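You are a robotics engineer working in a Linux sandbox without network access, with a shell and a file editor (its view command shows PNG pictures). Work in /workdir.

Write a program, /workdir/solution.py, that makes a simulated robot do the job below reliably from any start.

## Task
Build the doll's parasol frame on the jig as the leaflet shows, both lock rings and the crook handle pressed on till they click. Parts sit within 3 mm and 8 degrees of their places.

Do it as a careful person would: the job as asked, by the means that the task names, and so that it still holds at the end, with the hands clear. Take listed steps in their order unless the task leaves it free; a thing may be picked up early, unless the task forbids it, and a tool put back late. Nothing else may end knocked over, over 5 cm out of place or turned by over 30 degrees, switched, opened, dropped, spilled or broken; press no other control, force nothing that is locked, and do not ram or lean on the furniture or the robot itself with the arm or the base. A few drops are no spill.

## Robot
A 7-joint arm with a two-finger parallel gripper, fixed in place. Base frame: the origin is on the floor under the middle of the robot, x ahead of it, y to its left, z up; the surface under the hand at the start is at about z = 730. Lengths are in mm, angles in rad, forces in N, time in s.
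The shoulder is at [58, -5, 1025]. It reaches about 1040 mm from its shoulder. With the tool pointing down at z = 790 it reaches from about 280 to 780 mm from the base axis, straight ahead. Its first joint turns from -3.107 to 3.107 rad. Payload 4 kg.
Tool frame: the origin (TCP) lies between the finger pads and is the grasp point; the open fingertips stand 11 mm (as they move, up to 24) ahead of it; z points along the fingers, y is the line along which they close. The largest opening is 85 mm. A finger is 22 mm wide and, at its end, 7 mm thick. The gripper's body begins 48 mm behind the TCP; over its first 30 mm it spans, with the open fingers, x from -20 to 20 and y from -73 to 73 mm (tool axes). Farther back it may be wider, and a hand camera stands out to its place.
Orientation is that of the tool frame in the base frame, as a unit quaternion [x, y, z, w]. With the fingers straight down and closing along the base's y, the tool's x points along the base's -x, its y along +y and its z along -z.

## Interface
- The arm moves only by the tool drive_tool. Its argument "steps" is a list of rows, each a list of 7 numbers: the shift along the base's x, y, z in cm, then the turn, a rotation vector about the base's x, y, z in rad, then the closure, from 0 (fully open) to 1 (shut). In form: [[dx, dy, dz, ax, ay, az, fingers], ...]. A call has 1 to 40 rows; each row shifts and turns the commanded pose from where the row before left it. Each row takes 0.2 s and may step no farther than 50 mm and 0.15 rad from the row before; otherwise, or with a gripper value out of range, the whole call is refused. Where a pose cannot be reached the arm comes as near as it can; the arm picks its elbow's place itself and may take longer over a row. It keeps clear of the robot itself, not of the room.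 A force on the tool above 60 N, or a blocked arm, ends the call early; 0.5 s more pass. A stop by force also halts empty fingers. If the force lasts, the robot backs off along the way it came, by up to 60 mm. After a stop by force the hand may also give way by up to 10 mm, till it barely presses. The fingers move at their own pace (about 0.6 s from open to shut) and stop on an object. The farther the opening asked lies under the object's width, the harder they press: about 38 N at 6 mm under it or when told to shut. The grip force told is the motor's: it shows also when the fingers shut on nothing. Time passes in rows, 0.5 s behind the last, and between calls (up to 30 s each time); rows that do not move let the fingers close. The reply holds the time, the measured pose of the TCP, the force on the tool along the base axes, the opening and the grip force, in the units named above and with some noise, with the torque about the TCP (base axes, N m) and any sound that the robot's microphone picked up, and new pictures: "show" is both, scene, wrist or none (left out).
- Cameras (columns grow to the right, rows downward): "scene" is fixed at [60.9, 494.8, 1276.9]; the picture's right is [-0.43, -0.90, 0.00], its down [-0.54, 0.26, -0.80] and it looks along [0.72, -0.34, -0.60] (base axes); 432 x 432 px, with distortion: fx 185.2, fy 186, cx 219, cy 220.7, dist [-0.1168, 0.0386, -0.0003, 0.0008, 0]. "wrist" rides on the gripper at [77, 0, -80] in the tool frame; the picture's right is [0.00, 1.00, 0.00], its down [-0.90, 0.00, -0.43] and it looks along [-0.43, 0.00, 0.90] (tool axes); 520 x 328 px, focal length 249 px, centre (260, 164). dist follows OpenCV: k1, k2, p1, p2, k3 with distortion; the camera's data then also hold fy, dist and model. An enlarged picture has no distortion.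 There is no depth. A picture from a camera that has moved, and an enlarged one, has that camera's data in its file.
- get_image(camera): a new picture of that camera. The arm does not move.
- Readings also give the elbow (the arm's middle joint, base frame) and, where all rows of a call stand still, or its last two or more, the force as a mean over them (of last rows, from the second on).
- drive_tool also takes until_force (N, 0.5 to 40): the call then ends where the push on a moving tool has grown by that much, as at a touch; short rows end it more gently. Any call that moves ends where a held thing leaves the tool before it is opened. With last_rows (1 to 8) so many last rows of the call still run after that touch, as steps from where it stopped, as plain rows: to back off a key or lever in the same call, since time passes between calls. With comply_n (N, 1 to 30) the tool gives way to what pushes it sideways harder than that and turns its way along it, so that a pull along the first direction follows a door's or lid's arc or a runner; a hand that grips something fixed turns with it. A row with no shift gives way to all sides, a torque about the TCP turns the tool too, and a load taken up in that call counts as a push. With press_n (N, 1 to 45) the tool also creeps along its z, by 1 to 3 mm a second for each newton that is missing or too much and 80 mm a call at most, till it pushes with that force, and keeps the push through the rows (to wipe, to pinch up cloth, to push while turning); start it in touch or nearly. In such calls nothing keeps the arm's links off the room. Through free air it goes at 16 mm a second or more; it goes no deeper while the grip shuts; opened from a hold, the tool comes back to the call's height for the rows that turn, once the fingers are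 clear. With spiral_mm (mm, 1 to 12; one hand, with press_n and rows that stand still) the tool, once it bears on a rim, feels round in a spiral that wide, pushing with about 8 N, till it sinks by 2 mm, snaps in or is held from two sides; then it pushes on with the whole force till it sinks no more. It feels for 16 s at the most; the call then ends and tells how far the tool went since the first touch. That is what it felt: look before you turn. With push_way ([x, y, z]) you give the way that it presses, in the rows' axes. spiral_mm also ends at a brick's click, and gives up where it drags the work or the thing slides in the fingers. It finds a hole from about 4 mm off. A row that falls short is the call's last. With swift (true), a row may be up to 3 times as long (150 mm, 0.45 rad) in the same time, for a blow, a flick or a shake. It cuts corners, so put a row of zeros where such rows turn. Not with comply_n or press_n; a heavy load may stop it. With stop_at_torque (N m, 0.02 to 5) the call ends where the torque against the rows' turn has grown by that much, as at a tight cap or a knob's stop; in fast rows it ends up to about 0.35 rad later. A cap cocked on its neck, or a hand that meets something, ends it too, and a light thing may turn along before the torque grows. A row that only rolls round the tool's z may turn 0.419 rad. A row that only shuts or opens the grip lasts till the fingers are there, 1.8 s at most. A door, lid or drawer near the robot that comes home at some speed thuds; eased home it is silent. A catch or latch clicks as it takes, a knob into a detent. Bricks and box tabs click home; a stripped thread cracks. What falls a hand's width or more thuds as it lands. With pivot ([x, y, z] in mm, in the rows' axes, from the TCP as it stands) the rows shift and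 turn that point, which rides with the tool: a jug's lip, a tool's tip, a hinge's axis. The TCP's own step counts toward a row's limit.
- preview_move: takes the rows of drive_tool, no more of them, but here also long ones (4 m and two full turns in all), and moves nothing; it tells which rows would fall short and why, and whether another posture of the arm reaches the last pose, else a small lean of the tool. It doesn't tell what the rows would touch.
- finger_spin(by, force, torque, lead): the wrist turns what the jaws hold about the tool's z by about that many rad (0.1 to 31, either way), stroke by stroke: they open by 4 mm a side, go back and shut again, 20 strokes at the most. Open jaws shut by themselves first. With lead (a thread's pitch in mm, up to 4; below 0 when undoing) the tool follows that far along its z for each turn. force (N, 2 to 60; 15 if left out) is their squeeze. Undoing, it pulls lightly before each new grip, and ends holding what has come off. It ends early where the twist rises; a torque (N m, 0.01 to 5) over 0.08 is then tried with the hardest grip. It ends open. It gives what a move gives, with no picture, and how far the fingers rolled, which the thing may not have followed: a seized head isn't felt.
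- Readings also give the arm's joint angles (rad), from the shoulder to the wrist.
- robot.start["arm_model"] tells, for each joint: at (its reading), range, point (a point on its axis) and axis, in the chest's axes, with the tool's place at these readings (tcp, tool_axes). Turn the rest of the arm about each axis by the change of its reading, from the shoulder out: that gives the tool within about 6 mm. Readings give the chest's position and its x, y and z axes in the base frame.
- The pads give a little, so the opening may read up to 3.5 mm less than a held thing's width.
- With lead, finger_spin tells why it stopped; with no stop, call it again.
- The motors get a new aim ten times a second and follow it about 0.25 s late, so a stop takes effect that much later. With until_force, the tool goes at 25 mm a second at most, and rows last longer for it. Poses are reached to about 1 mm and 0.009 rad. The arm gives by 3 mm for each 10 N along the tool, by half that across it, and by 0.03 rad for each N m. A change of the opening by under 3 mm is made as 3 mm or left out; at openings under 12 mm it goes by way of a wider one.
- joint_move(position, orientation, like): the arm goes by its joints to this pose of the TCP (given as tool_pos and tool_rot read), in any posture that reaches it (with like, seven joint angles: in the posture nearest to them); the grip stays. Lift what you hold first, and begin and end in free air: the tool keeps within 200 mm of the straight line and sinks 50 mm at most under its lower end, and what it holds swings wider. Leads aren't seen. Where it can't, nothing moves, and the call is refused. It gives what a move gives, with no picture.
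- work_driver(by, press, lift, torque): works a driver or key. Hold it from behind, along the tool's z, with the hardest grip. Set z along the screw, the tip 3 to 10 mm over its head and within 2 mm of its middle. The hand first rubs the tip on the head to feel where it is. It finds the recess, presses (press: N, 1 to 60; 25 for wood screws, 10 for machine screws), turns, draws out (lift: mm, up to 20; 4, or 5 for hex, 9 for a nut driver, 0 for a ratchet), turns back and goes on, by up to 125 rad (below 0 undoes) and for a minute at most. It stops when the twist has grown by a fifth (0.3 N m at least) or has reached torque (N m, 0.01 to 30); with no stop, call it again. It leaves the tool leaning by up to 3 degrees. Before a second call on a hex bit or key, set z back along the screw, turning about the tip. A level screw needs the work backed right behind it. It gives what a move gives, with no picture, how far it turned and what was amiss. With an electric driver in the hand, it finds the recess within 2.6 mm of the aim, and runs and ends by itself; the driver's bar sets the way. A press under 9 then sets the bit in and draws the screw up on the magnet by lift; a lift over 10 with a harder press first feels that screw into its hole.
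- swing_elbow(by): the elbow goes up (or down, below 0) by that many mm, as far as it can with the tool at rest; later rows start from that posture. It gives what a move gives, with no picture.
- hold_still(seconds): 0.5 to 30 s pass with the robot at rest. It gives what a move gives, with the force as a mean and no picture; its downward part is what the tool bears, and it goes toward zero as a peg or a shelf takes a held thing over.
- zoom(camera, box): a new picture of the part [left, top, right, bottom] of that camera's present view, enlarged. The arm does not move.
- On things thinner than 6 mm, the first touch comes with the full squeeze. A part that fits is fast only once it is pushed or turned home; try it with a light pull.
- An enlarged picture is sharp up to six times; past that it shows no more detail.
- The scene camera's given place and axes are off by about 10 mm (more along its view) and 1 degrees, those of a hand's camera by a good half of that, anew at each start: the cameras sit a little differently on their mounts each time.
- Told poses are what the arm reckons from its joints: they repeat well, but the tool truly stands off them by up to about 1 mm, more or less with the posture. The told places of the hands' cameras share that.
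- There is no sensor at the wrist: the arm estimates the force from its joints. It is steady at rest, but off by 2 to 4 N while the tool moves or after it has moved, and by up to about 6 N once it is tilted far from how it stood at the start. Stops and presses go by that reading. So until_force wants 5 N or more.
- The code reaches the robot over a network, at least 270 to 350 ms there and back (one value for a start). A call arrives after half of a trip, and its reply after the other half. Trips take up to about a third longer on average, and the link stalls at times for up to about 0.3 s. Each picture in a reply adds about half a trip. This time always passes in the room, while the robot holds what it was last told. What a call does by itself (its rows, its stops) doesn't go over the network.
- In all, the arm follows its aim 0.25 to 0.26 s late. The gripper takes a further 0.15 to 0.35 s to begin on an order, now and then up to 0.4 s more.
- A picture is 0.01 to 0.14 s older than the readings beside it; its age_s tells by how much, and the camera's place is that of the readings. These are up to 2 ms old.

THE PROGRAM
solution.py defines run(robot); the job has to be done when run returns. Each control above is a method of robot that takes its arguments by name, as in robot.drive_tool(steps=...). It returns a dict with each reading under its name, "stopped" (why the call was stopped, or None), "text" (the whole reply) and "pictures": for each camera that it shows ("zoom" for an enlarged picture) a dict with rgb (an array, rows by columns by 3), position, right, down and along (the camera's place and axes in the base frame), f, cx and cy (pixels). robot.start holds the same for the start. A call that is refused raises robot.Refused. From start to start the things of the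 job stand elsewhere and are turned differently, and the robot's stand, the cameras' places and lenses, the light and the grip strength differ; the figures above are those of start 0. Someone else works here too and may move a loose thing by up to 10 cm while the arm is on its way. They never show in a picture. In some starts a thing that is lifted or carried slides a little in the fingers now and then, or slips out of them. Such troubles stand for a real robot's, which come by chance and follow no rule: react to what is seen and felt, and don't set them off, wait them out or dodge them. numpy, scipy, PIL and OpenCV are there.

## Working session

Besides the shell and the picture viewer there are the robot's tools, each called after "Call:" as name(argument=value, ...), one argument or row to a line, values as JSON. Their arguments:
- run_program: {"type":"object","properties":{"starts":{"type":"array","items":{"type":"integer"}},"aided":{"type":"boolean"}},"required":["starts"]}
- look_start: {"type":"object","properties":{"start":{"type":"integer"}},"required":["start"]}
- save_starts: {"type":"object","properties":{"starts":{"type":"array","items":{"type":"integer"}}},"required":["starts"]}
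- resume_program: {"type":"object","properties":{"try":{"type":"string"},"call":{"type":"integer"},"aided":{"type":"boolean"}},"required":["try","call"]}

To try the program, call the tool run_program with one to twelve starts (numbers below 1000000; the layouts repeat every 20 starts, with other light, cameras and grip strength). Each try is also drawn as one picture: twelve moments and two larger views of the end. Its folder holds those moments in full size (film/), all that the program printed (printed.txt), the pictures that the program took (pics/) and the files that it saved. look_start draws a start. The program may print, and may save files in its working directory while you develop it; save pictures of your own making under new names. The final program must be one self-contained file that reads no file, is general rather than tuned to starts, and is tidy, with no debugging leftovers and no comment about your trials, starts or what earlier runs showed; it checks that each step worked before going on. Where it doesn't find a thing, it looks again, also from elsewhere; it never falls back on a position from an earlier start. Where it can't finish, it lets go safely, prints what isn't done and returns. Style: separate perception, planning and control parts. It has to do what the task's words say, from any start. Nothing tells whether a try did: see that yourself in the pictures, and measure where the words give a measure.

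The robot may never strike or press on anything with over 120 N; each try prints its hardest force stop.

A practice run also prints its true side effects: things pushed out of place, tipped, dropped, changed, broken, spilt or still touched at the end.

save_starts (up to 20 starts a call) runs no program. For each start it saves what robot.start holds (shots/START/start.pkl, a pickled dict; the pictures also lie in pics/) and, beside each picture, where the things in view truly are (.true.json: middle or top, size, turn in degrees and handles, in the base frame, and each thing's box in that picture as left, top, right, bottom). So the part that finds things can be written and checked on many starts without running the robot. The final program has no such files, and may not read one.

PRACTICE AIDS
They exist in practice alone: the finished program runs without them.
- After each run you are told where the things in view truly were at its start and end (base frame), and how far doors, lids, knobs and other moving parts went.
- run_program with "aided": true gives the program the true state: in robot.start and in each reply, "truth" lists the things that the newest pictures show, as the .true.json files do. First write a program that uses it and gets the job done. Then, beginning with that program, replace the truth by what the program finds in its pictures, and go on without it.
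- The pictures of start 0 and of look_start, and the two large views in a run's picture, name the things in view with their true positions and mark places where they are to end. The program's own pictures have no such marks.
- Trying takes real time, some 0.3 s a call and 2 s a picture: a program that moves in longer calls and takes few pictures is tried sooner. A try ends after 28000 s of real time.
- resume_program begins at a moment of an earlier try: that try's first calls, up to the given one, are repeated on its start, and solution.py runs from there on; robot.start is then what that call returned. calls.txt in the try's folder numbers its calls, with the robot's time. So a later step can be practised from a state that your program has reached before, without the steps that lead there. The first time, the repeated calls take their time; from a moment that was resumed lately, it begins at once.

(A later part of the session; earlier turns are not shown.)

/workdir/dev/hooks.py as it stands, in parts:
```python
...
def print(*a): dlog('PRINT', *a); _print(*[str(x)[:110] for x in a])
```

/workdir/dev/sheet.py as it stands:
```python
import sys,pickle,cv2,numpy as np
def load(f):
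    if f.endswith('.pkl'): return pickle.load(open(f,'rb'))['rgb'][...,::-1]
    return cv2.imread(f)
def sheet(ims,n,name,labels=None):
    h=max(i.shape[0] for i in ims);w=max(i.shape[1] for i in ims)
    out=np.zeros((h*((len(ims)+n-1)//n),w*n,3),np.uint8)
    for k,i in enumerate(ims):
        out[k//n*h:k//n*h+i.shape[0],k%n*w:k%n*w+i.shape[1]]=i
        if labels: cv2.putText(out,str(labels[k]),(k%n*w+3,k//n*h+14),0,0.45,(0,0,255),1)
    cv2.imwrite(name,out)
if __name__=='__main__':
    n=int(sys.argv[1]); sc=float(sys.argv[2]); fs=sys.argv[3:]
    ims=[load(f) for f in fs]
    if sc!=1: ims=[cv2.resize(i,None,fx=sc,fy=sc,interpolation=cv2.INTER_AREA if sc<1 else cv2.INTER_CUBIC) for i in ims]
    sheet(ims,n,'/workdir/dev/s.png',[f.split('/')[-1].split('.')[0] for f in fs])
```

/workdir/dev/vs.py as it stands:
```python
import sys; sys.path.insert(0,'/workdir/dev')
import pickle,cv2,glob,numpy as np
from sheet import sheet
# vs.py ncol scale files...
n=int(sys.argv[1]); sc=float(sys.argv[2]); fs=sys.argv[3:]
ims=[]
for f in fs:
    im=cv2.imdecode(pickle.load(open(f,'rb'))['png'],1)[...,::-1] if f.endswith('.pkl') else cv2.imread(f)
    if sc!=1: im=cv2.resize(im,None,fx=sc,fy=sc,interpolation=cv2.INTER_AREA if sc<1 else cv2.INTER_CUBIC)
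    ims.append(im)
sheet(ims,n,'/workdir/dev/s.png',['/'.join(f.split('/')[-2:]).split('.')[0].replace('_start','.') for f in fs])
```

```bash
cd /workdir; for s in 0 2 7; do echo "== $s"; grep -v "^  pic\|^  #\|^<< advance\|^PRINT" runs/022_start$s/log.txt | sed 's/  */ /g; s/\[ /[/g' | awk '/advance =====/{p=($0~/stretcher/)} p' | cut -c1-150 | grep -v "^fit.*review" | head -48; done
```

```text
== 0
>> advance ========== 10 stretcher
>> take stretcher at [450. 332. 755.] up [0. 0. 1.] w 3.9 at [38. 0. 20.] z [0.34 -0. -0.94] cost 0.0 waycost 0.4
fit58 take stretcher worth 1.20 edge 0.88 d [-0.4 0.25 -0.25 0.13 -0.01 -0.04]
 best sight stretcher 0.82 d [-0.36 -0.54 10.65 -0.39 -5.23 -0.23] | 0.81 0.82 0.81 0.76 0.82
fit59 sight stretcher 0.82 d [-0.14 -0.14 0.12 -0.17 0.21 0.14] jig 0.81 d [-0.12 -0.14 0.4 0. 0. 0. ]
 in hand off grip [-0.51 -0.68 10.75 -0.57 -5.02 -0.1 ]
 best sight stretcher 0.81 d [-0.87 0.94 -7.25 0.07 5.32 -0.16] | 0.81 0.81 0.78 0.82 0.78
fit60 sight stretcher 0.84 d [-0.04 -0.08 0.02 0.11 0.05 0.07] jig 0.79 d [-0.28 -0.01 0.39 0. 0. 0. ]
 in hand off grip [-0.78 0.11 3.47 -0.39 0.35 -0.22]
 best sight stretcher 0.78 d [0.01 0.23 0.95 0.14 0.89 -0.17] | 0.78 0.79 0.78 0.78 0.77
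fit61 sight stretcher 0.77 d [0.03 0.15 0.35 0.08 -0. -0.15] jig 0.81 d [-0.42 0.04 0.33 0. 0. 0. ]
 in hand off grip [-0.81 0.34 4.47 -0.11 0.45 -0.4 ]
<< lower ended 3.6 []
 best sight stretcher 0.78 d [0.64 -0.54 0.66 -0.1 -7.21 0.01] | 0.78 0.78 0.77 0.79 0.75
fit62 sight stretcher 0.74 d [0.01 -0.03 -0.16 -0.1 0.17 0.06] jig 0.80 d [-0.4 0.01 0.35 0. 0. 0. ]
 in hand off grip [-0.14 -0.24 4.97 -0.34 -6.58 -0.33]
 best sight stretcher 0.76 d [1.13 -0.35 1.83 -0.12 -3.49 0.12] | 0.80 0.78 0.74 0.79 0.76
fit63 sight stretcher 0.74 d [0.03 -0.11 0.15 -0.17 -0.47 0.07] jig 0.81 d [-0.21 0.06 0.49 0. 0. 0. ]
 in hand off grip [-0.2 -0.6 5.73 -0.71 -7.02 -0.14]
<< lower ended 13.3 []
 best sight stretcher 0.85 d [-1.4 0.35 -5.73 0.08 5.88 0.33] | 0.85 0.77 0.79 0.85 0.80
fit64 sight stretcher 0.84 d [0.14 0.13 0.14 0.02 -0.06 -0.08] jig 0.81 d [-0.21 0.27 0.45 0. 0. 0. ]
 in hand off grip [-0.75 -0.19 0.02 -0.63 -1.2 0.08]
>> set_down 
 best sight stretcher 0.77 d [-0.02 -0.03 2.53 0.33 3.7 0.14] | 0.76 0.73 0.77 0.73 0.77
fit65 sight stretcher 0.79 d [-0.02 -0.01 -0.07 0.29 0.23 -0. ] jig 0.63 d [0.17 0.1 0.03 0. 0. 0. ]
 in hand off grip [-0.71 -0.12 -0.14 -0.14 -0.66 0.11]
<< lower ended 0.8 []
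>> release at [409. 328. 755.] up [0. 0. 1.] tool z [0.33 0.03 -0.94]
!! put: the stretcher wouldn't go into its place
>> recover 
>> advance ========== 10 stretcher
>> take stretcher at [450. 332. 755.] up [0. 0. 1.] w 3.9 at [38. 0. 20.] z [0.34 -0. -0.94] cost 0.0 waycost 0.2
fit66 take stretcher worth 1.21 edge 0.88 d [-0.23 0.23 -0.11 -0.03 0.06 0.11]
 best sight stretcher 0.81 d [0.06 -0.57 9.95 -0.36 -4.04 -0.13] | 0.81 0.79 0.78 0.76 0.81
fit67 sight stretcher 0.80 d [-0.02 -0.26 0.17 -0.19 0.05 0.21] jig 0.81 d [-0.24 -0.05 0.48 0. 0. 0. ]
 in hand off grip [0.03 -0.83 10.12 -0.56 -3.99 0.08]
 best sight stretcher 0.78 d [0.77 0.22 -3.16 -0.18 -5.13 -0.28] | 0.78 0.76 0.63 0.75 0.79
fit68 sight stretcher 0.76 d [-0.2 -0.02 -0.12 -0.19 0.11 0.03] jig 0.79 d [-0.17 0.14 0.31 0. 0. 0. ]
 in hand off grip [0.84 -0.67 6.86 -0.92 -9.02 -0.17]
 best sight stretcher 0.80 d [3.82 -0.05 -1.51 -0.19 -9. -0.31] | 0.81 0.80 0.76 0.86 0.82
fit69 sight stretcher 0.80 d [-0.16 -0.01 -0.01 -0.1 0.01 -0.02] jig 0.80 d [-0.19 0.15 0.4 0. 0. 0. ]
 in hand off grip [4.7 -0.75 5.9 -1.19 -18.01 -0.46]
 best sight stretcher 0.86 d [-6.52 0.46 -1.22 0.24 17.68 0.89] | 0.85 0.71 0.86 0.76 0.78
fit70 sight stretcher 0.78 d [0.76 0.02 0.82 0.21 0.29 -0.03] jig 0.79 d [-1.98 0.23 0.56 0. 0. 0. ]
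 in hand off grip [-0.37 -0.25 3.54 -0.8 -0.04 0.25]
 best sight stretcher 0.80 d [0.17 0.02 1.98 0.25 2.34 0.16] | 0.79 0.83 0.81 0.82 0.80
fit71 sight stretcher 0.79 d [-0.04 0.01 0.42 0.24 0.16 -0. ] jig 0.81 d [-2.12 0.23 0.11 0. 0. 0. ]
== 2
>> advance ========== 10 stretcher
>> take stretcher at [484. 407. 755.] up [0. 0. 1.] w 3.9 at [38. 0. 20.] z [0.34 -0. -0.94] cost 0.0 waycost 0.3
fit54 take stretcher worth 1.09 edge 0.77 d [1.07 -0.15 0.15 0.37 0.18 -0.04]
 best sight stretcher 0.80 d [-0.77 -0.61 11.79 0.01 -4.69 -0.32] | 0.78 0.78 0.78 0.77 0.80
fit55 sight stretcher 0.79 d [0.06 -0.06 0.1 -0.16 0.18 0.06] jig 0.74 d [0.19 0.15 0.24 0. 0. 0. ]
 in hand off grip [-0.73 -0.67 11.9 -0.14 -4.51 -0.27]
 best sight stretcher 0.74 d [0.17 0.05 -4.4 0.24 5.9 0.54] | 0.72 0.74 0.72 0.72 0.73
fit56 sight stretcher 0.73 d [-0.06 0.01 -0.04 0.05 0.06 0.02] jig 0.74 d [0.32 0.13 -0.06 0. 0. 0. ]
 in hand off grip [-0.27 -0.62 7.48 0.14 1.45 0.28]
 best sight stretcher 0.82 d [0.19 0.21 -5.2 -0.02 -3.73 -0.34] | 0.80 0.83 0.80 0.82 0.81
fit57 sight stretcher 0.82 d [-0.01 0.01 0. 0.06 -0.03 -0.01] jig 0.75 d [0.32 0.23 0.25 0. 0. 0. ]
 in hand off grip [-0.37 -0.64 7.5 0.27 1.42 0.12]
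<< lower ended 6.3 []
 best sight stretcher 0.77 d [0.67 0.48 -7.18 -0.07 -5. -0.21] | 0.76 0.75 0.75 0.77 0.74
fit58 sight stretcher 0.76 d [0.01 0.04 0.01 0.04 -0.06 -0.03] jig 0.74 d [0.26 0.25 0.01 0. 0. 0. ]
 in hand off grip [-0.27 -0.45 7.53 0.33 1.28 0.11]
<< lower ended 6.5 []
 best sight stretcher 0.77 d [-0.03 0.02 -0.55 0.04 -1.63 -0.08] | 0.77 0.62 0.76 0.77 0.77
fit59 sight stretcher 0.76 d [-0.01 0.02 0.01 -0.01 -0.1 -0.03] jig 0.75 d [0.1 0.3 0.23 0. 0. 0. ]
 in hand off grip [-0.33 -0.4 7.58 0.32 1.02 0.04]
<< lower ended 6.9 []
 best sight stretcher 0.77 d [0.64 0.23 -5.5 0.12 2.45 -0.16] | 0.77 0.73 0.76 0.77 0.76
fit60 sight stretcher 0.75 d [0.09 0.03 -0.14 0.24 0.32 -0.04] jig 0.75 d [0.13 0.32 0.01 0. 0. 0. ]
 in hand off grip [-0.15 -0.3 7.17 0.92 1.91 -0.12]
<< lower ended 5.4 []
>> set_down 
>> let_go 
>> forget stretcher [-2. 0. 15.]
!! set_down: the stretcher had no good place to rest
>> recover 
>> identify stretcher [[504.0, -320.0, 734.0], [414.0, -320.0, 733.0]]
fit64 locate stretcher FOUND mid [460.12 -320.91 732.95] up [0. -0. -1.] cpu 1.3 | 1.19/0.85/0* 1.19/0.85/0 1.19/0.85/0 1.05/0.80/89 1.05/0.80/89 1.00
fit65 polish stretcher FOUND mid [460.19 -320.95 732.99] up [0. 0.01 -1. ] moved 0 cpu 6.5 | 1.17/0.83 rival 1.03/89 1.03/89
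>> advance ========== 10 stretcher
>> take stretcher at [460. -321. 733.] up [0. 0.01 -1. ] w 3.9 at [38. -0. -25.] z [0.34 0. 0.94] cost 1.5 waycost 0.6
fit66 take stretcher worth 1.14 edge 0.86 d [0.61 0.29 -0.59 0.22 -0.01 -0.14]
 best sight stretcher 0.78 d [-1.06 0.85 -12.55 -0.24 4.94 0.32] | 0.79 0.77 0.77 0.75 0.78
fit67 sight stretcher 0.78 d [0.06 0.06 -0.15 -0.21 0.07 -0.04] jig 0.74 d [0.14 -0.02 0.15 0. 0. 0. ]
 in hand off grip [-1.01 0.91 -12.7 -0.45 5. 0.29]
 best sight stretcher 0.78 d [-0.61 -0.04 -0.78 0.21 -12.11 -0.82] | 0.76 0.77 0.71 0.77 0.78
fit68 sight stretcher 0.76 d [0.01 0.04 0.05 0.13 -0.04 -0.05] jig 0.72 d [-0.1 -0.05 0.07 0. 0. 0. ]
 in hand off grip [-1.68 0.91 -13.37 -0.11 -7.16 -0.54]
>> set_down 
 best sight stretcher 0.64 d [6.08 0.03 -4.57 0.15 -15.72 -0.23] | 0.57 0.64 0.55 0.60 0.56
fit69 sight stretcher 0.62 d [0.19 -0. 0.03 0.14 -0.27 0.03] jig 0.74 d [0.42 0.24 0.09 0. 0. 0. ]
 in hand off grip [5.08 0.87 -17.04 0.11 -23.16 -0.68]
<< lower ended 6.0 []
>> release at [443. 407. 755.] up [0. 0. -1.] tool z [0.68 -0.02 -0.73]
== 7
>> advance ========== 10 stretcher
>> take stretcher at [187. 525. 755.] up [0. 0. 1.] w 3.9 at [38. 0. 20.] z [0.34 -0. -0.94] cost 0.0 waycost 0.4
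fit54 take stretcher worth 1.12 edge 0.79 d [0.93 -0.56 0.03 -0.18 0.04 -0.03]
 best sight stretcher 0.75 d [1.63 -0.01 2.13 -0.66 -17.07 0.34] | 0.71 0.71 0.75 0.70 0.72
fit55 sight stretcher 0.71 d [0.27 0.52 0.06 -0.49 0.12 -0.41] jig 0.70 d [0.13 0.35 0.28 0. 0. 0. ]
 in hand off grip [1.87 0.51 2.26 -1.09 -16.96 -0.14]
 best sight stretcher 0.70 d [-2.72 -0.73 -1.55 -0.05 18.33 0.34] | 0.69 0.68 0.63 0.69 0.70
fit56 sight stretcher 0.68 d [0.25 -0.29 0.05 0.01 -0.17 0.27] jig 0.68 d [-0.31 -0.1 0.16 0. 0. 0. ]
 in hand off grip [-0.04 -0.54 0.04 -1.14 1.21 0.29]
 best sight stretcher 0.81 d [0.09 0.52 0.38 -0.01 -1.33 -0.36] | 0.81 0.81 0.81 0.76 0.81
fit57 sight stretcher 0.80 d [-0. 0.2 0.1 -0.04 -0.18 -0.16] jig 0.72 d [0.15 0.09 -0.03 0. 0. 0. ]
 in hand off grip [0.1 -0.01 0.45 -1.26 0.78 -0.06]
<< lower ended 0.3 []
>> release at [422. 428. 820.] up [-0.47 0. 0.88] tool z [-0.07 0.1 -0.99]
fit58 check_place stretcher worth 1.10 edge 0.79 d [-0.32 1.8 -0.55 0.05 0.12 -0.3 ]
>> advance ========== 11 stretcher
>> take stretcher at [163. 549. 755.] up [0. 0. 1.] w 3.9 at [38. 0. 20.] z [0.34 -0. -0.94] cost 0.0 waycost 0.3
fit59 take stretcher worth 1.14 edge 0.81 d [0.88 -0.26 0.02 0.23 0.01 -0.08]
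 best sight stretcher 0.70 d [1.33 0.08 8.82 -0.4 -12.86 0.27] | 0.65 0.66 0.68 0.61 0.70
fit60 sight stretcher 0.66 d [-0.41 0.07 0.53 -0.43 0.13 -0.06] jig 0.68 d [-0.12 0.57 0.27 0. 0. 0. ]
 in hand off grip [0.81 0.15 9.24 -0.82 -12.74 0.16]
>> set_down 
>> let_go 
>> forget stretcher [3. -0. 3.]
!! set_down: the stretcher had no good place to rest
>> recover 
>> identify stretcher [[595.0, 15.0, 740.0], [684.0, 15.0, 739.0]]
fit62 locate stretcher FOUND mid [637.26 15.3 733.07] up [0. 0.01 1. ] cpu 1.3 | 1.16/0.82/0* 1.16/0.82/0 1.16/0.82/0 1.03/0.78/89 1.03/0.78/89 0.99/0
fit63 polish stretcher FOUND mid [637.21 15.31 733.06] up [0. -0.01 1. ] moved 0 cpu 5.8 | 1.18/0.84 rival 1.04/89 1.04/89
>> advance ========== 11 stretcher
>> take stretcher at [637. 15. 733.] up [0. -0.01 1. ] w 3.9 at [38. 0. 25.] z [0.34 -0. -0.94] cost 1.5 waycost 0.4
fit64 take stretcher worth 0.03 edge 0.01 d [0.2 0.7 -0.01 0.05 0.01 1.78]
>> forget stretcher [637. 17. 733.]
!! take: the stretcher isn't where it was
>> recover 
>> identify stretcher [[691.0, -29.0, 731.0], [638.0, -10.0, 800.0]]
fit67 locate stretcher FOUND mid [694.01 -27.87 733.02] up [-0. -0. 1.] cpu 1.1 | 0.89/0.65/0* 0.89/0.64/0 0.87/0.63/2 0.84/0.60/9 0.82/0.59/10 0.82/0
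fit68 polish stretcher FOUND mid [707.98 -27.97 733.01] up [0. 0.02 1. ] moved 103 cpu 5.8 | 1.18/0.84 rival 1.14/89 1.14/89
>> advance ========== 11 stretcher
>> take stretcher at [139. 573. 755.] up [0. 0. 1.] w 3.9 at [38. 0. 20.] z [0.34 -0. -0.94] cost 0.0 waycost 0.5
fit69 take stretcher worth 1.12 edge 0.79 d [0.5 -0.61 0.38 -0.18 -0.17 -0.06]
 best sight stretcher 0.76 d [0.29 0.3 1.06 -0.15 -4.11 -0.16] | 0.76 0.76 0.76 0.76 0.76
fit70 sight stretcher 0.76 d [0.03 0.05 0.23 -0.03 -0.69 -0.04] jig 0.66 d [-0.28 0.57 0.18 0. 0. 0. ]
 in hand off grip [0.18 0.21 0.88 -0.15 -1.36 -0.1 ]
<< lower ended 2.4 []
>> release at [427. 443. 820.] up [-0.47 0. 0.88] tool z [-0.16 -0.04 -0.99]
fit71 check_place stretcher worth 1.02 edge 0.73 d [0.22 -0.59 1.77 0.14 -0.52 0.48]
>> advance ========== 12 stretcher
```

```bash
cd /workdir && python3 dev/vs.py 3 1 runs/022_start0/f059* runs/022_start0/f064* runs/022_start2/f057* runs/022_start7/f055* runs/022_start7/f057* runs/022_start7/f060* runs/022_start7/f058* runs/022_start7/f071* runs/022_start0/f009*; for s in 0 1 2 6 7 10 15 17; do echo "== $s"; grep "advance ====\|in hand off" runs/022_start$s/log.txt | awk '/advance/{n=$5; first=1; next} first{printf "%s %s\n", n, $0; first=0}' | sed 's/in hand off grip//; s/  */ /g; s/\[ /[/' | grep "^rib" | tr '\n' ' '; echo; done
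```

```text
== 0
rib [0.23 -0.1 -0.4 -0.4 0.2 0.22] rib [-0.03 0.09 -0.18 -0.15 -0.02 0.17] rib [-0.11 0.08 -0.1 -0.07 0.18 0.14] rib [-0.02 -0.07 -0.04 -0.29 0.32 0.11] rib [-0.34 -0.24 -0.34 -0.15 0.02 0.19] rib [-0.38 -0.23 -0.34 -0.11 0.25 0.2 ] 
== 1
rib [1.22 -0.24 0.18 -0.61 1.35 0.34] rib [0.93 -0.24 0.33 -0.58 -0.55 0.31] rib [0.27 -0.14 0.47 -0.31 -0.32 0.31] rib [0.3 0.03 -0.11 -0.33 -0.76 0.19] rib [0.58 -0.06 0.3 -1.07 -0.39 0.21] rib [0.47 -0.17 0.3 -1.11 -0.53 0.24] 
== 2
rib [0.1 0.48 0.03 -0.29 0.28 -0.09] rib [-0.34 0.44 0.37 0.02 -0.06 -0.23] rib [-0.08 0.5 0.1 -0.19 -1.34 -0.2 ] rib [0.32 0.15 0.21 0.3 -0.98 0.09] rib [0.21 0.34 0.1 0.36 -0.34 0.08] rib [-0.32 0.24 -0.19 0.11 0.64 0.16] 
== 6
rib [0.92 -0.26 -0.03 -0.47 -0. -0.02] rib [0.28 -0.25 0.14 -0.73 -0.2 -0.05] rib [-0.15 -0.24 0.48 -0.47 -0.04 0.03] rib [0.56 -0.07 0.06 -0.32 -0.23 -0.1 ] rib [0.2 -0.01 0.13 -0.41 -0.56 -0.17] rib [0.35 -0.18 0.25 -0.9 -0.6 -0.07] rib [-0.6 -0.57 0.02 -0.11 0.42 0.21] 
== 7
rib [0.21 0.2 -0.19 -1.02 -0.14 -0.2 ] rib [0.09 0.3 0.18 0.94 -0.52 -0.27] rib [0.06 0.32 -0.03 1.14 0.06 -0.31] rib [0.06 0.38 0.3 0.86 -0.4 -0.37] rib [0.03 0.28 -0.22 1.1 0.04 -0.22] rib [0.42 0.16 0.17 -0.12 -0.58 -0.12] 
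== 10
rib [0.09 0.09 -0.8 -0.38 1.76 0.01] rib [0.06 0.09 -0.42 -0.12 0.3 -0.08] rib [0.25 0.01 -0.22 0.69 0.43 0.07] rib [-0.19 0.28 -0. -0.13 -0.57 -0.02] rib [0.03 -0.04 -0.17 -0.11 0.66 0.19] rib [0.16 0.52 -0.32 -0.82 1.5 -0.3 ] 
== 15
rib [-0. 0.36 -0.21 0.15 -0.36 -0.28] rib [0.11 0.31 -0.2 0.23 0.01 -0.29] rib [-0.26 0.33 0.14 0.7 0.56 -0.29] rib [-0.57 0.35 -0.36 0.28 0.09 -0.28] rib [0.06 0.58 -0.01 0.75 -0.14 -0.24] rib [-0.35 0.16 0.25 0.99 0.05 -0.05] 
== 17
rib [-0.07 0.1 -0.24 -0.23 -0.04 -0.24] rib [-0.28 0.38 -0.42 -0.14 -0.21 -0.33] rib [0.01 0.29 -0.05 -0.01 0.07 -0.21] rib [-0.31 0.44 0.07 0.06 -0.56 -0.24] rib [-0.23 0.68 -0.31 -0.03 0.47 -0.26] rib [0.6 0.56 0.16 -0.34 -0.67 -0.16] 
```

View /workdir/dev/s.png

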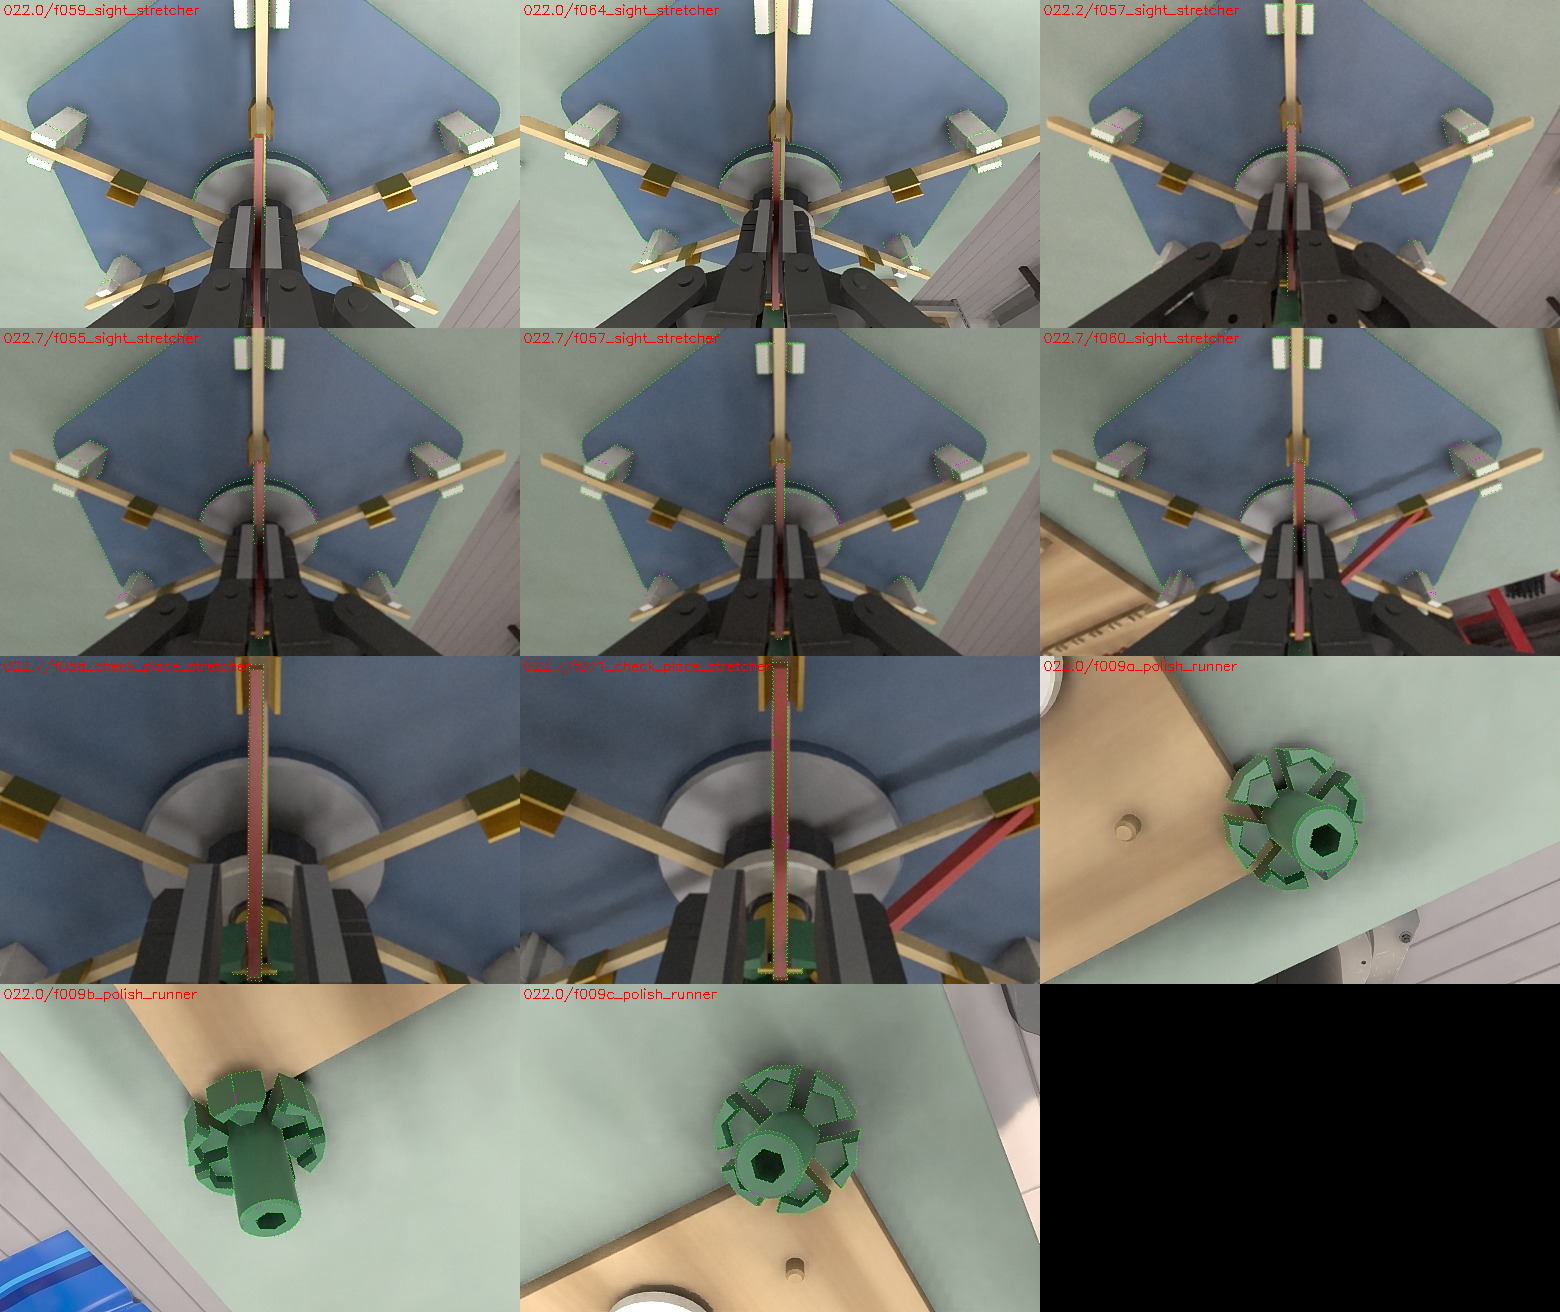

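```bash
cd /workdir && cat > dev/slides.py <<'EOF'
import sys,re,glob,numpy as np
for f in sorted(sum([glob.glob('/workdir/runs/%s*/log.txt'%a) for a in sys.argv[1:]],[])):
    kind=None; first=False
    for l in open(f):
        if l.startswith('>> take'): kind=l.split(' at ')[0][8:]; first=True
        if ' sight ' in l and l.startswith('fit'): fit=l.split()[0]; sc=l.split()[3]
        if 'in hand off' in l and first:
            first=False; v=np.array(l.split('[')[1].split(']')[0].split(),float)
            if kind!='stretcher' and (abs(v[:3]).max()>1.3 or abs(v[3:]).max()>3): print(f.split('/')[3],fit,kind,sc,v)
EOF
python3 dev/slides.py 021 022; grep -v "^  pic\|^<< advance\|^PRINT" runs/022_start15/log.txt | sed 's/  */ /g; s/\[ /[/g' | grep -n "" | awk -F: '/left the tool/&&!a{a=$1} {L[NR]=$0} END{for(i=a-8;i<a+3;i++)print L[i]}' | cut -c1-170;  grep -v "^  pic\|^  #\|^<< advance\|^PRINT" runs/022_start15/log.txt | sed 's/  */ /g; s/\[ /[/g' | awk '/left the tool/{p=1} p' | grep -v "review.*worth [01].[0-9]* edge 0.[6-9]" | grep -v "stretcher\|in hand\|^ best" | cut -c1-170 | head -60
```

```text
021_start3 fit10 notch 0.77 [ 0.09  0.49 -0.97  0.18  0.    4.93]
021_start3 fit84 runner 0.79 [-0.52  0.4  -1.14  0.19  0.78  3.21]
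021_start3 fit127 crook handle 0.55 [-0.45  2.11 -0.08  0.53  0.96  1.03]
021_start3 fit133 crook handle 0.56 [-0.05 -3.85  0.75 -2.11 -0.2  -0.03]
021_start3 fit139 crook handle 0.57 [-0.37 -2.01  1.36 -1.36  0.23  0.16]
021_start3 fit142 crook handle 0.63 [-0.4  -4.01  1.65 -2.08  0.29  0.11]
021_start3 fit145 crook handle 0.57 [-0.37 -4.14  0.96 -2.39 -0.42  0.81]
021_start3 fit148 crook handle 0.55 [-0.71 -5.    1.58 -3.24  0.47  0.01]
021_start3 fit151 crook handle 0.59 [-0.14 -3.83  1.36 -2.18 -0.18 -0.03]
021_start3 fit154 crook handle 0.54 [-0.46 -1.48  0.44 -1.1   0.34 -0.39]
021_start3 fit157 crook handle 0.60 [-0.19 -4.27  1.83 -2.31 -0.17  0.36]
021_start3 fit160 crook handle 0.57 [ 0.14 -6.34  1.44 -2.93 -0.48  0.13]
021_start3 fit163 crook handle 0.59 [-0.06 -4.53  1.7  -2.21 -0.27 -0.08]
021_start3 fit166 crook handle 0.59 [ 0.04 -4.23  1.87 -2.16 -0.7   0.18]
021_start3 fit169 crook handle 0.61 [-0.44 -4.06  1.77 -2.07  0.21  0.09]
021_start3 fit172 crook handle 0.59 [-0.25 -4.26  1.75 -2.72 -0.06 -0.16]
021_start3 fit175 crook handle 0.58 [-0.47 -3.93  1.3  -2.04  0.15  0.02]
021_start3 fit178 crook handle 0.58 [ 0.21 -5.    1.71 -2.54 -1.07  0.01]
021_start3 fit181 crook handle 0.57 [-0.72 -2.24  1.2  -1.71  0.74 -0.47]
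021_start3 fit184 crook handle 0.58 [-0.8  -2.58  1.5  -1.83  0.75 -0.34]
021_start3 fit187 crook handle 0.59 [-0.03 -3.26  1.16 -1.87 -0.6   0.1 ]
021_start3 fit190 crook handle 0.58 [-0.23 -3.91  1.65 -2.06 -0.15  0.12]
021_start3 fit193 crook handle 0.59 [-0.24 -3.3   1.49 -1.82 -0.28  0.61]
021_start3 fit196 crook handle 0.52 [-0.47 -2.26  0.72 -1.59  0.23 -0.59]
021_start3 fit199 crook handle 0.59 [-0.56 -4.07  1.7  -2.07  0.26  0.1 ]
022_start0 fit125 tip cup 0.79 [-0.21  0.13 -3.73  0.11  0.33 -0.  ]
022_start10 fit99 tip cup 0.63 [ 1.28 -0.37  0.99 -0.01 -3.18  0.  ]
022_start10 fit103 tip cup 0.70 [-0.24  0.13 -0.77 -0.66  3.2   0.  ]
022_start15 fit62 sleeve 0.76 [ 0.07  0.06 -0.42 -0.15  4.16  0.  ]
022_start15 fit68 runner 0.80 [-0.05  0.08 -0.54 -0.16  0.99  4.36]
022_start7 fit49 sleeve 0.66 [-1.32  0.24 -1.19  0.27 -0.38  0.  ]
196:fit39 review stretcher worth 0.85 edge 0.57 d [0.06 0.04 -0.34 -0.21 0.24 -0.12]
197:>> take lock ring at [484. 239. 752.] up [0. 0. 1.] w 50.0 at [5. 0. 25.] z [-0.62 -0. -0.79] cost 2.1 waycost 0.2
198: #151 373.3s drive_tool8 up-8 pos [487. 235.5 811.3] F [-1.4 1.2 2.5] w 62.5 
199:fit40 take lockring worth 1.04 edge 0.79 d [0.33 0.31 0.45 -0.07 -0.15 0. ]
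200: #153 375.3s drive_tool2 up0 pos [487.7 235.9 811.5] F [-1.8 0.4 2.7] w 62.5 
201: #154 378.0s drive_tool9 up-5 {'until_force': 8.0} pos [488.2 235.7 773.3] F [-1.1 0.2 4.2] w 62.5 
202: #155 380.1s drive_tool1 up0 pos [488.3 235.7 773.6] F [-1. 0.2 4.2] w 49.7 
203: #156 382.2s drive_tool6 up38 pos [487.9 236.1 812.2] F [-1.3 1.6 1.6] w 49.7 
204: #157 388.7s drive_tool26 up209 pos [419.6 331.4 1021.3] F [-0.1 -1.3 3.2] w 35.3 stopped in row 16: the held thing left the tool heard: thud
205:!! put: the arm stopped on its way: stopped in row 16: the held thing left the tool; the commanded pose is now the measured one
206:>> recover 
!! put: the arm stopped on its way: stopped in row 16: the held thing left the tool; the commanded pose is now the measured one
>> recover 
>> forget lock ring [8. 0. 20.]
>> identify lock ring [[389.0, 347.0, 755.0]]
fit49 locate lock ring FOUND mid [392.87 357.69 751.76] up [-0. -0. 1.] cpu 2.5 | 0.99/0.75/0* 0.99/0.75/0 0.99/0.75/0 0.98/0.76/0 0.98/0.76/0 0.98/0.75/0
fit50 polish lock ring FOUND mid [392.77 357.7 751.8 ] up [-0. -0. 1.] moved 0 cpu 2.2 | 1.01/0.75 rival
>> advance ========== 7 lock ring
>> inspect 
fit57 review lockring worth 0.92 edge 0.59 d [-0.7 -0.02 -0.23 -0.92 -0.65 0. ]
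>> take lock ring at [543. 179. 752.] up [0. 0. 1.] w 50.0 at [5. 0. 25.] z [-0.62 -0. -0.79] cost 2.1 waycost 0.2
fit58 take lockring worth 1.11 edge 0.79 d [-0.13 -0.45 0.23 0.01 -0.03 0. ]
fit59 sight lockring 0.80 d [0.01 -0.01 0. -0.02 -0. -0. ] jig 0.78 d [0.75 0.13 -0. 0. 0. 0. ]
<< lower ended 1.4 []
<< press ended 1.0 ['heard: snap']
>> release at [341. 438. 778.] up [0. 0. 1.] tool z [0.43 -0.44 -0.79]
fit60 check_place lockring worth 1.05 edge 0.75 d [0.86 -0.24 0.75 0. 0.12 0. ]
>> advance ========== 8 sleeve
>> take sleeve at [533. 288. 753.] up [0. 0. 1.] w 17.6 at [7. 0. 30.] z [-0.62 -0. -0.79] cost 1.3 waycost 0.2
fit61 take sleeve worth 1.09 edge 0.76 d [0.57 -0.52 1.19 -0. 0.41 0. ]
fit62 sight sleeve 0.76 d [-0.02 -0. 0.01 -0.01 0.1 -0. ] jig 0.53 d [-0.08 0.26 0.18 0. 0. 0. ]
>> set_down 
fit63 sight sleeve 0.72 d [0.01 -0. 0. -0.01 0.01 -0. ] jig 0.85 d [0.38 0.22 0.63 0. 0. 0. ]
<< lower ended 0.5 ['heard: snap']
>> release at [130. 470. 730.] up [0. 0. 1.] tool z [0.55 -0. -0.83]
!! put: the sleeve wouldn't go into its place
>> recover 
>> advance ========== 8 sleeve
>> take sleeve at [130. 470. 741.] up [0. 0. 1.] w 17.6 at [7. 0. 30.] z [-0.62 -0. -0.79] cost 1.3 waycost 0.2
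fit64 take sleeve worth 1.10 edge 0.77 d [0.13 -0.47 1.1 0.04 0.46 -0. ]
fit65 sight sleeve 0.73 d [-0.04 0.01 -0.01 0.03 -0.01 0. ] jig 0.50 d [0.61 0.52 0.01 0. 0. 0. ]
<< lower ended 0.3 []
>> release at [341. 438. 788.] up [0. 0. 1.] tool z [0.6 -0.16 -0.79]
fit66 check_place sleeve worth 1.08 edge 0.75 d [1.69 -0.26 1.45 0.03 0.77 0. ]
>> advance ========== 9 runner
>> take runner at [726. 248. 753.] up [-0. 0. 1.] w 21.0 at [5. 0. 49.] z [-0.53 -0. -0.85] cost 0.9 waycost 0.3
fit67 take runner worth 1.12 edge 0.80 d [0.12 -0.07 -0.72 0.07 -0.11 0.05]
fit68 sight runner 0.80 d [-0.02 0. -0.01 -0.01 0.02 0.01] jig 0.66 d [0.11 0.46 0.03 0. 0. 0. ]
fit69 sight runner 0.80 d [0. 0. 0. -0. 0. -0.] jig 0.64 d [-0.21 0.46 -0.21 0. 0. 0. ]
<< lower ended 0.6 []
>> release at [341. 438. 810.] up [0. 0. 1.] tool z [0.33 -0.39 -0.86]
fit70 check_place runner worth 1.10 edge 0.80 d [-0.5 0.16 0.39 -0. 0.01 -0.29]
<< lower ended 1.7 []
>> release at [352. 427. 820.] up [-0.47 0. 0.88] tool z [-0.11 0.11 -0.99]
<< lower ended 1.3 []
>> release at [356. 442. 820.] up [-0.47 0. 0.88] tool z [-0.16 -0.03 -0.99]
<< lower ended -0.0 []
>> release at [345. 454. 820.] up [-0.47 0. 0.88] tool z [-0.03 -0.14 -0.99]
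<< lower ended 0.0 []
>> release at [329. 450. 820.] up [-0.47 0. 0.88] tool z [0.1 -0.1 -0.99]
<< lower ended 0.7 []
>> release at [325. 434. 820.] up [-0.47 0. 0.88] tool z [0.15 0.03 -0.99]
<< lower ended 0.6 []
>> release at [336. 423. 820.] up [-0.47 0. 0.88] tool z [0.04 0.14 -0.99]
>> advance ========== 16 lock ring
>> inspect 
fit89 review collar worth 0.88 edge 0.55 d [0.49 -1.06 -0.39 0.26 3.4 -0. ]
>> forget lock ring [393. 358. 752.]
!! advance: the lock ring lies where it can't be gripped
>> recover 
>> identify lock ring [[387.0, 346.0, 734.0]]
```

```bash
cd /workdir && grep -v "^  pic\|^  #\|^<< advance\|^PRINT\|^  best" runs/022_start6/log.txt | sed 's/  */ /g; s/\[ /[/g' > dev/t.txt; n=$(grep -n "rib wouldn" dev/t.txt | head -1 | cut -d: -f1); sed -n "$((n-26)),$((n+8))p" dev/t.txt | cut -c1-150; echo ...; n=$(grep -n "ring wouldn" dev/t.txt | head -1 | cut -d: -f1); sed -n "$((n-32)),$((n+16))p" dev/t.txt | grep -v "in hand" | cut -c1-150
```

```text
>> advance ========== 5 rib
>> take rib at [653. 492. 760.] up [0. 0. 1.] w 5.0 at [90. 0. 24.] z [0.37 -0. -0.93] cost 2.7 waycost 1.5
fit27 take rib worth 1.23 edge 0.91 d [1.32 -0.63 0.25 -0.4 -0.31 -0.01]
fit28 sight rib 0.89 d [-0. -0.02 0.04 -0.12 -0.08 0.01] jig 0.72 d [-0.37 0.05 0.61 0. 0. 0. ]
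 in hand off grip [0.2 -0.01 0.13 -0.41 -0.56 -0.17]
<< lower ended 2.7 []
fit29 sight rib 0.86 d [0. 0.04 0.02 -0.04 -0.22 -0.02] jig 0.72 d [-0.35 0.11 0.57 0. 0. 0. ]
 in hand off grip [0.19 -0.29 0.22 -0.49 -1.18 -0.01]
<< lower ended 3.8 []
fit30 sight rib 0.89 d [-0.01 -0.02 0.02 0.04 -0.05 0.01] jig 0.72 d [-0.4 -0.22 0.77 0. 0. 0. ]
 in hand off grip [0.16 -0.29 0.27 -0.47 -1.43 -0.02]
<< lower ended 6.0 []
fit31 sight rib 0.88 d [0.04 0.45 0.06 -0.12 0.17 -0.19] jig 0.73 d [-0.32 -0.11 0.68 0. 0. 0. ]
 in hand off grip [0.04 0.41 0.29 -0.7 -0.71 -0.5 ]
<< lower ended 3.4 []
fit32 sight rib 0.90 d [-0. -0.24 -0.01 0.06 -0.09 0.1 ] jig 0.72 d [-0.31 -0.16 0.73 0. 0. 0. ]
 in hand off grip [0.12 -0.08 0.33 -0.57 -1.1 -0.16]
<< lower ended 3.3 []
fit33 sight rib 0.89 d [0. -0.07 0.01 0.02 -0.04 0.03] jig 0.74 d [-0.57 0.05 0.7 0. 0. 0. ]
 in hand off grip [0.21 -0.29 0.36 -0.52 -1.31 -0.04]
<< lower ended 3.8 []
>> set_down 
fit34 sight rib 0.82 d [0.08 0.18 -0.03 -0.04 0.41 -0.07] jig 0.86 d [1.19 0.16 0.16 0. 0. 0. ]
 in hand off grip [0.41 -0.17 0.11 -0.31 0.65 -0.04]
<< lower ended 0.4 []
>> release at [554. 373. 756.] up [0. 0. 1.] tool z [0.38 -0.07 -0.92]
!! put: the rib wouldn't go into its place
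>> recover 
>> advance ========== 5 rib
>> take rib at [625. 359. 760.] up [0. 0. 1.] w 5.0 at [54. 0. 18.] z [-0.14 -0. -0.99] cost 0.0 waycost 0.6
fit35 take rib worth 1.17 edge 0.85 d [-0.24 -0.68 0.11 -0.39 -0.21 0.13]
fit36 sight rib 0.82 d [0.19 -0.07 0.06 -0.22 0.08 0.03] jig 0.74 d [-0.07 -0.01 0.31 0. 0. 0. ]
 in hand off grip [0.35 -0.18 0.25 -0.9 -0.6 -0.07]
<< lower ended -0.8 []
>> release at [587. 128. 774.] up [-0.01 -0. 1. ] tool z [0.13 -0.09 -0.99]
...
fit108 review stretcher worth 0.99 edge 0.73 d [0.85 -0.67 -1.32 0.51 0.36 0.99]
fit109 review stretcher worth 1.05 edge 0.77 d [1.03 1.12 -1.34 -2.14 0.05 0.32]
fit110 review stretcher worth 1.05 edge 0.76 d [-0.53 1.78 0.6 -2.54 0.35 -0.02]
fit111 review stretcher worth 0.97 edge 0.69 d [1.68 -0.23 1.42 -0.24 -0.26 -0.17]
fit112 review stretcher worth 0.79 edge 0.63 d [2.77 1.01 -2.99 0.96 -0.87 -0.59]
fit113 review stretcher worth 0.79 edge 0.64 d [0.64 0.33 -2.06 2.93 -0.19 0.16]
fit114 review stretcher worth 0.81 edge 0.60 d [-0.34 1.3 -3.81 -2.72 1.27 0.95]
fit115 review stretcher worth 0.58 edge 0.46 d [-1.29 -0.87 2.92 -1.98 -0.09 0.17]
>> take lock ring at [563. -207. 752.] up [0. 0. 1.] w 50.0 at [3. 0. 25.] z [-0.53 -0. -0.85] cost 1.8 waycost 0.4
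fit116 take lockring worth 1.08 edge 0.75 d [0.13 0.76 0.05 0.09 -0.2 -0. ]
fit117 sight lockring 0.75 d [0. -0.01 0. -0.02 0. 0. ] jig 0.35 d [-0.16 -1.61 -0. 0. 0. 0. ]
<< lower ended 28.4 []
fit118 sight lockring 0.68 d [0. 0. 0. 0. -0.01 -0. ] jig 0.76 d [1.18 -0.98 -0. 0. 0. 0. ]
<< lower ended 28.5 []
fit119 sight lockring 0.76 d [0.01 -0. -0.01 0. -0. -0. ] jig 0.57 d [0.95 -1.04 0.14 0. 0. 0. ]
fit120 sight lockring 0.78 d [-0. -0. -0. -0. 0. -0.] jig 0.68 d [0.9 -1.47 -0.29 0. 0. 0. ]
<< lower ended 24.8 []
fit121 sight lockring 0.67 d [0.01 -0. -0. 0. 0. 0. ] jig 0.72 d [0.53 -1.57 -0.78 0. 0. 0. ]
>> set_down 
fit122 sight lockring 0.73 d [0.01 -0.01 -0. 0. 0. -0. ] jig 0.67 d [-0.25 -0.58 -0.54 0. 0. 0. ]
<< lower ended -1.7 []
>> release at [469. 298. 753.] up [0.75 0. 0.66] tool z [0.14 -0.26 -0.95]
>> forget lock ring [470. 295. 756.]
>> identify lock ring [[470.0, 295.0, 756.0]]
fit123 locate lock ring FOUND mid [462.3 305.56 734.74] up [-0.03 0.01 1. ] cpu 2.5 | 0.91/0.57/0* 0.91/0.57/0 0.91/0.57/0 0.91/0.57/0 0.91/0.57/0 0.9
fit124 polish lock ring FOUND mid [462.05 305.8 734.13] up [-0. -0. 1.] moved 1 cpu 1.9 | 0.92/0.58 rival
!! put: the lock ring wouldn't go into its place
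>> recover 
>> advance ========== 16 lock ring
>> inspect 
fit125 review stretcher worth 1.02 edge 0.74 d [-0.04 1.16 -3.53 -0.81 -0.55 -0.23]
fit126 review stretcher worth 0.95 edge 0.71 d [-0.33 2.41 0.41 3.75 -1.35 -0.58]
fit127 review stretcher worth 1.06 edge 0.79 d [1.08 1.13 2. 1.85 0.9 0.44]
fit128 review stretcher worth 0.92 edge 0.69 d [1.99 -1.06 1.18 -0.89 -0.63 0.21]
fit129 review stretcher worth 0.53 edge 0.51 d [-0.01 0.88 1.26 0.44 0.57 -0.49]
fit130 review stretcher worth 0.79 edge 0.68 d [-1.69 0.48 4.05 -1.19 -0.2 0.52]
fit131 review stretcher worth 0.40 edge 0.34 d [0.35 0.34 -2.36 1.62 0.1 0.2 ]
>> forget stretcher [601. 68. 801.]
fit132 review lockring worth 0.95 edge 0.61 d [0.89 -0.19 -0.64 0.3 -1.99 0. ]
!! inspect: a stretcher is out of its place
>> recover 
fit133 review collar worth 0.86 edge 0.54 d [-0.13 -0.73 -1.81 0.24 2.35 0. ]
fit134 review crookhandle worth 0.91 edge 0.70 d [-0.18 -0.97 -2.5 0.22 -1.64 0.84]
```

```bash
cd /workdir && ls runs/022_start6 | grep "^f028\|^f030\|^f11[5-9]\|^f12[01]\|^f131"; python3 dev/vs.py 3 1 runs/022_start6/f028* runs/022_start6/f115a* runs/022_start6/f115b* runs/022_start6/f117* runs/022_start6/f118* runs/022_start6/f121*; grep "lens\|calibrate" runs/022_start*/log.txt | grep -v "^.*fit1 " | sed 's/  */ /g; s/\[ /[/g' | awk 'NR%3!=1' | cut -c6-170
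```

```text
f028_sight_rib.jpg
f030_sight_rib.jpg
f115a_review_stretcher.jpg
f115b_review_stretcher.jpg
f116_take_lockring.jpg
f117_sight_lockring.jpg
f118_sight_lockring.jpg
f119_sight_lockring.jpg
f120_sight_lockring.jpg
f121_sight_lockring.jpg
f131a_review_stretcher.jpg
f131b_review_stretcher.jpg
022_start0/log.txt:fit2 calibrate jig 0.78 d [0.94 2.23 0. 0. 0. 0.51]
022_start0/log.txt: lens [1.83 -1.26 -1.46 0.11 -0.25 -0.68] told [0.25 0.13 -0.35 0.04 -0.01 0.04]
022_start1/log.txt:fit2 calibrate jig 0.76 d [-1.73 3.55 0. 0. 0. 0.65]
022_start1/log.txt: lens [-6.85 -3.58 -10.85 0.1 0.49 -0.03] told [0.1 -0.29 -0.23 0.05 0. 0.03]
022_start10/log.txt:fit2 calibrate jig 0.78 d [0.57 4.47 0. 0. 0. 0.32]
022_start10/log.txt: lens [-3.13 -4.14 0.69 0.16 -0.11 -0.2 ] told [0.07 -0.09 -0.28 0. 0.05 -0.06]
022_start15/log.txt:fit2 calibrate jig 0.75 d [1.47 -3.44 0. 0. 0. -0.53]
022_start15/log.txt: lens [5.35 0.03 6.54 -0.28 -0.45 0.62] told [-0.38 0.39 -0.31 -0. 0. 0.01]
022_start17/log.txt:fit2 calibrate jig 0.76 d [-0.55 -0.18 0. 0. 0. -0.39]
022_start17/log.txt: lens [-2.61 2.05 -6.86 0.2 -0.16 -0. ] told [-0.42 -0.36 0.05 -0.08 -0.04 0.06]
022_start2/log.txt:fit2 calibrate jig 0.69 d [-1.15 -5.31 0. 0. 0. -0.5 ]
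022_start2/log.txt: lens [3.6 4.23 -4.12 -0.68 0.23 -0.17] told [-0.41 -0.28 0.02 -0.08 -0. -0.02]
022_start6/log.txt:fit2 calibrate jig 0.71 d [0.95 4.68 0. 0. 0. 0.55]
022_start6/log.txt: lens [1.82 -6.27 1.45 -0.41 0.7 -0.39] told [-0.21 0.39 -0.11 -0.01 0.04 0.08]
022_start7/log.txt:fit2 calibrate jig 0.68 d [-0.25 0.6 0. 0. 0. -0.16]
022_start7/log.txt: lens [-0.37 0.61 2.72 0.3 0.24 -0.08] told [-0.53 0.36 -0.26 0.01 0.06 0.03]
```

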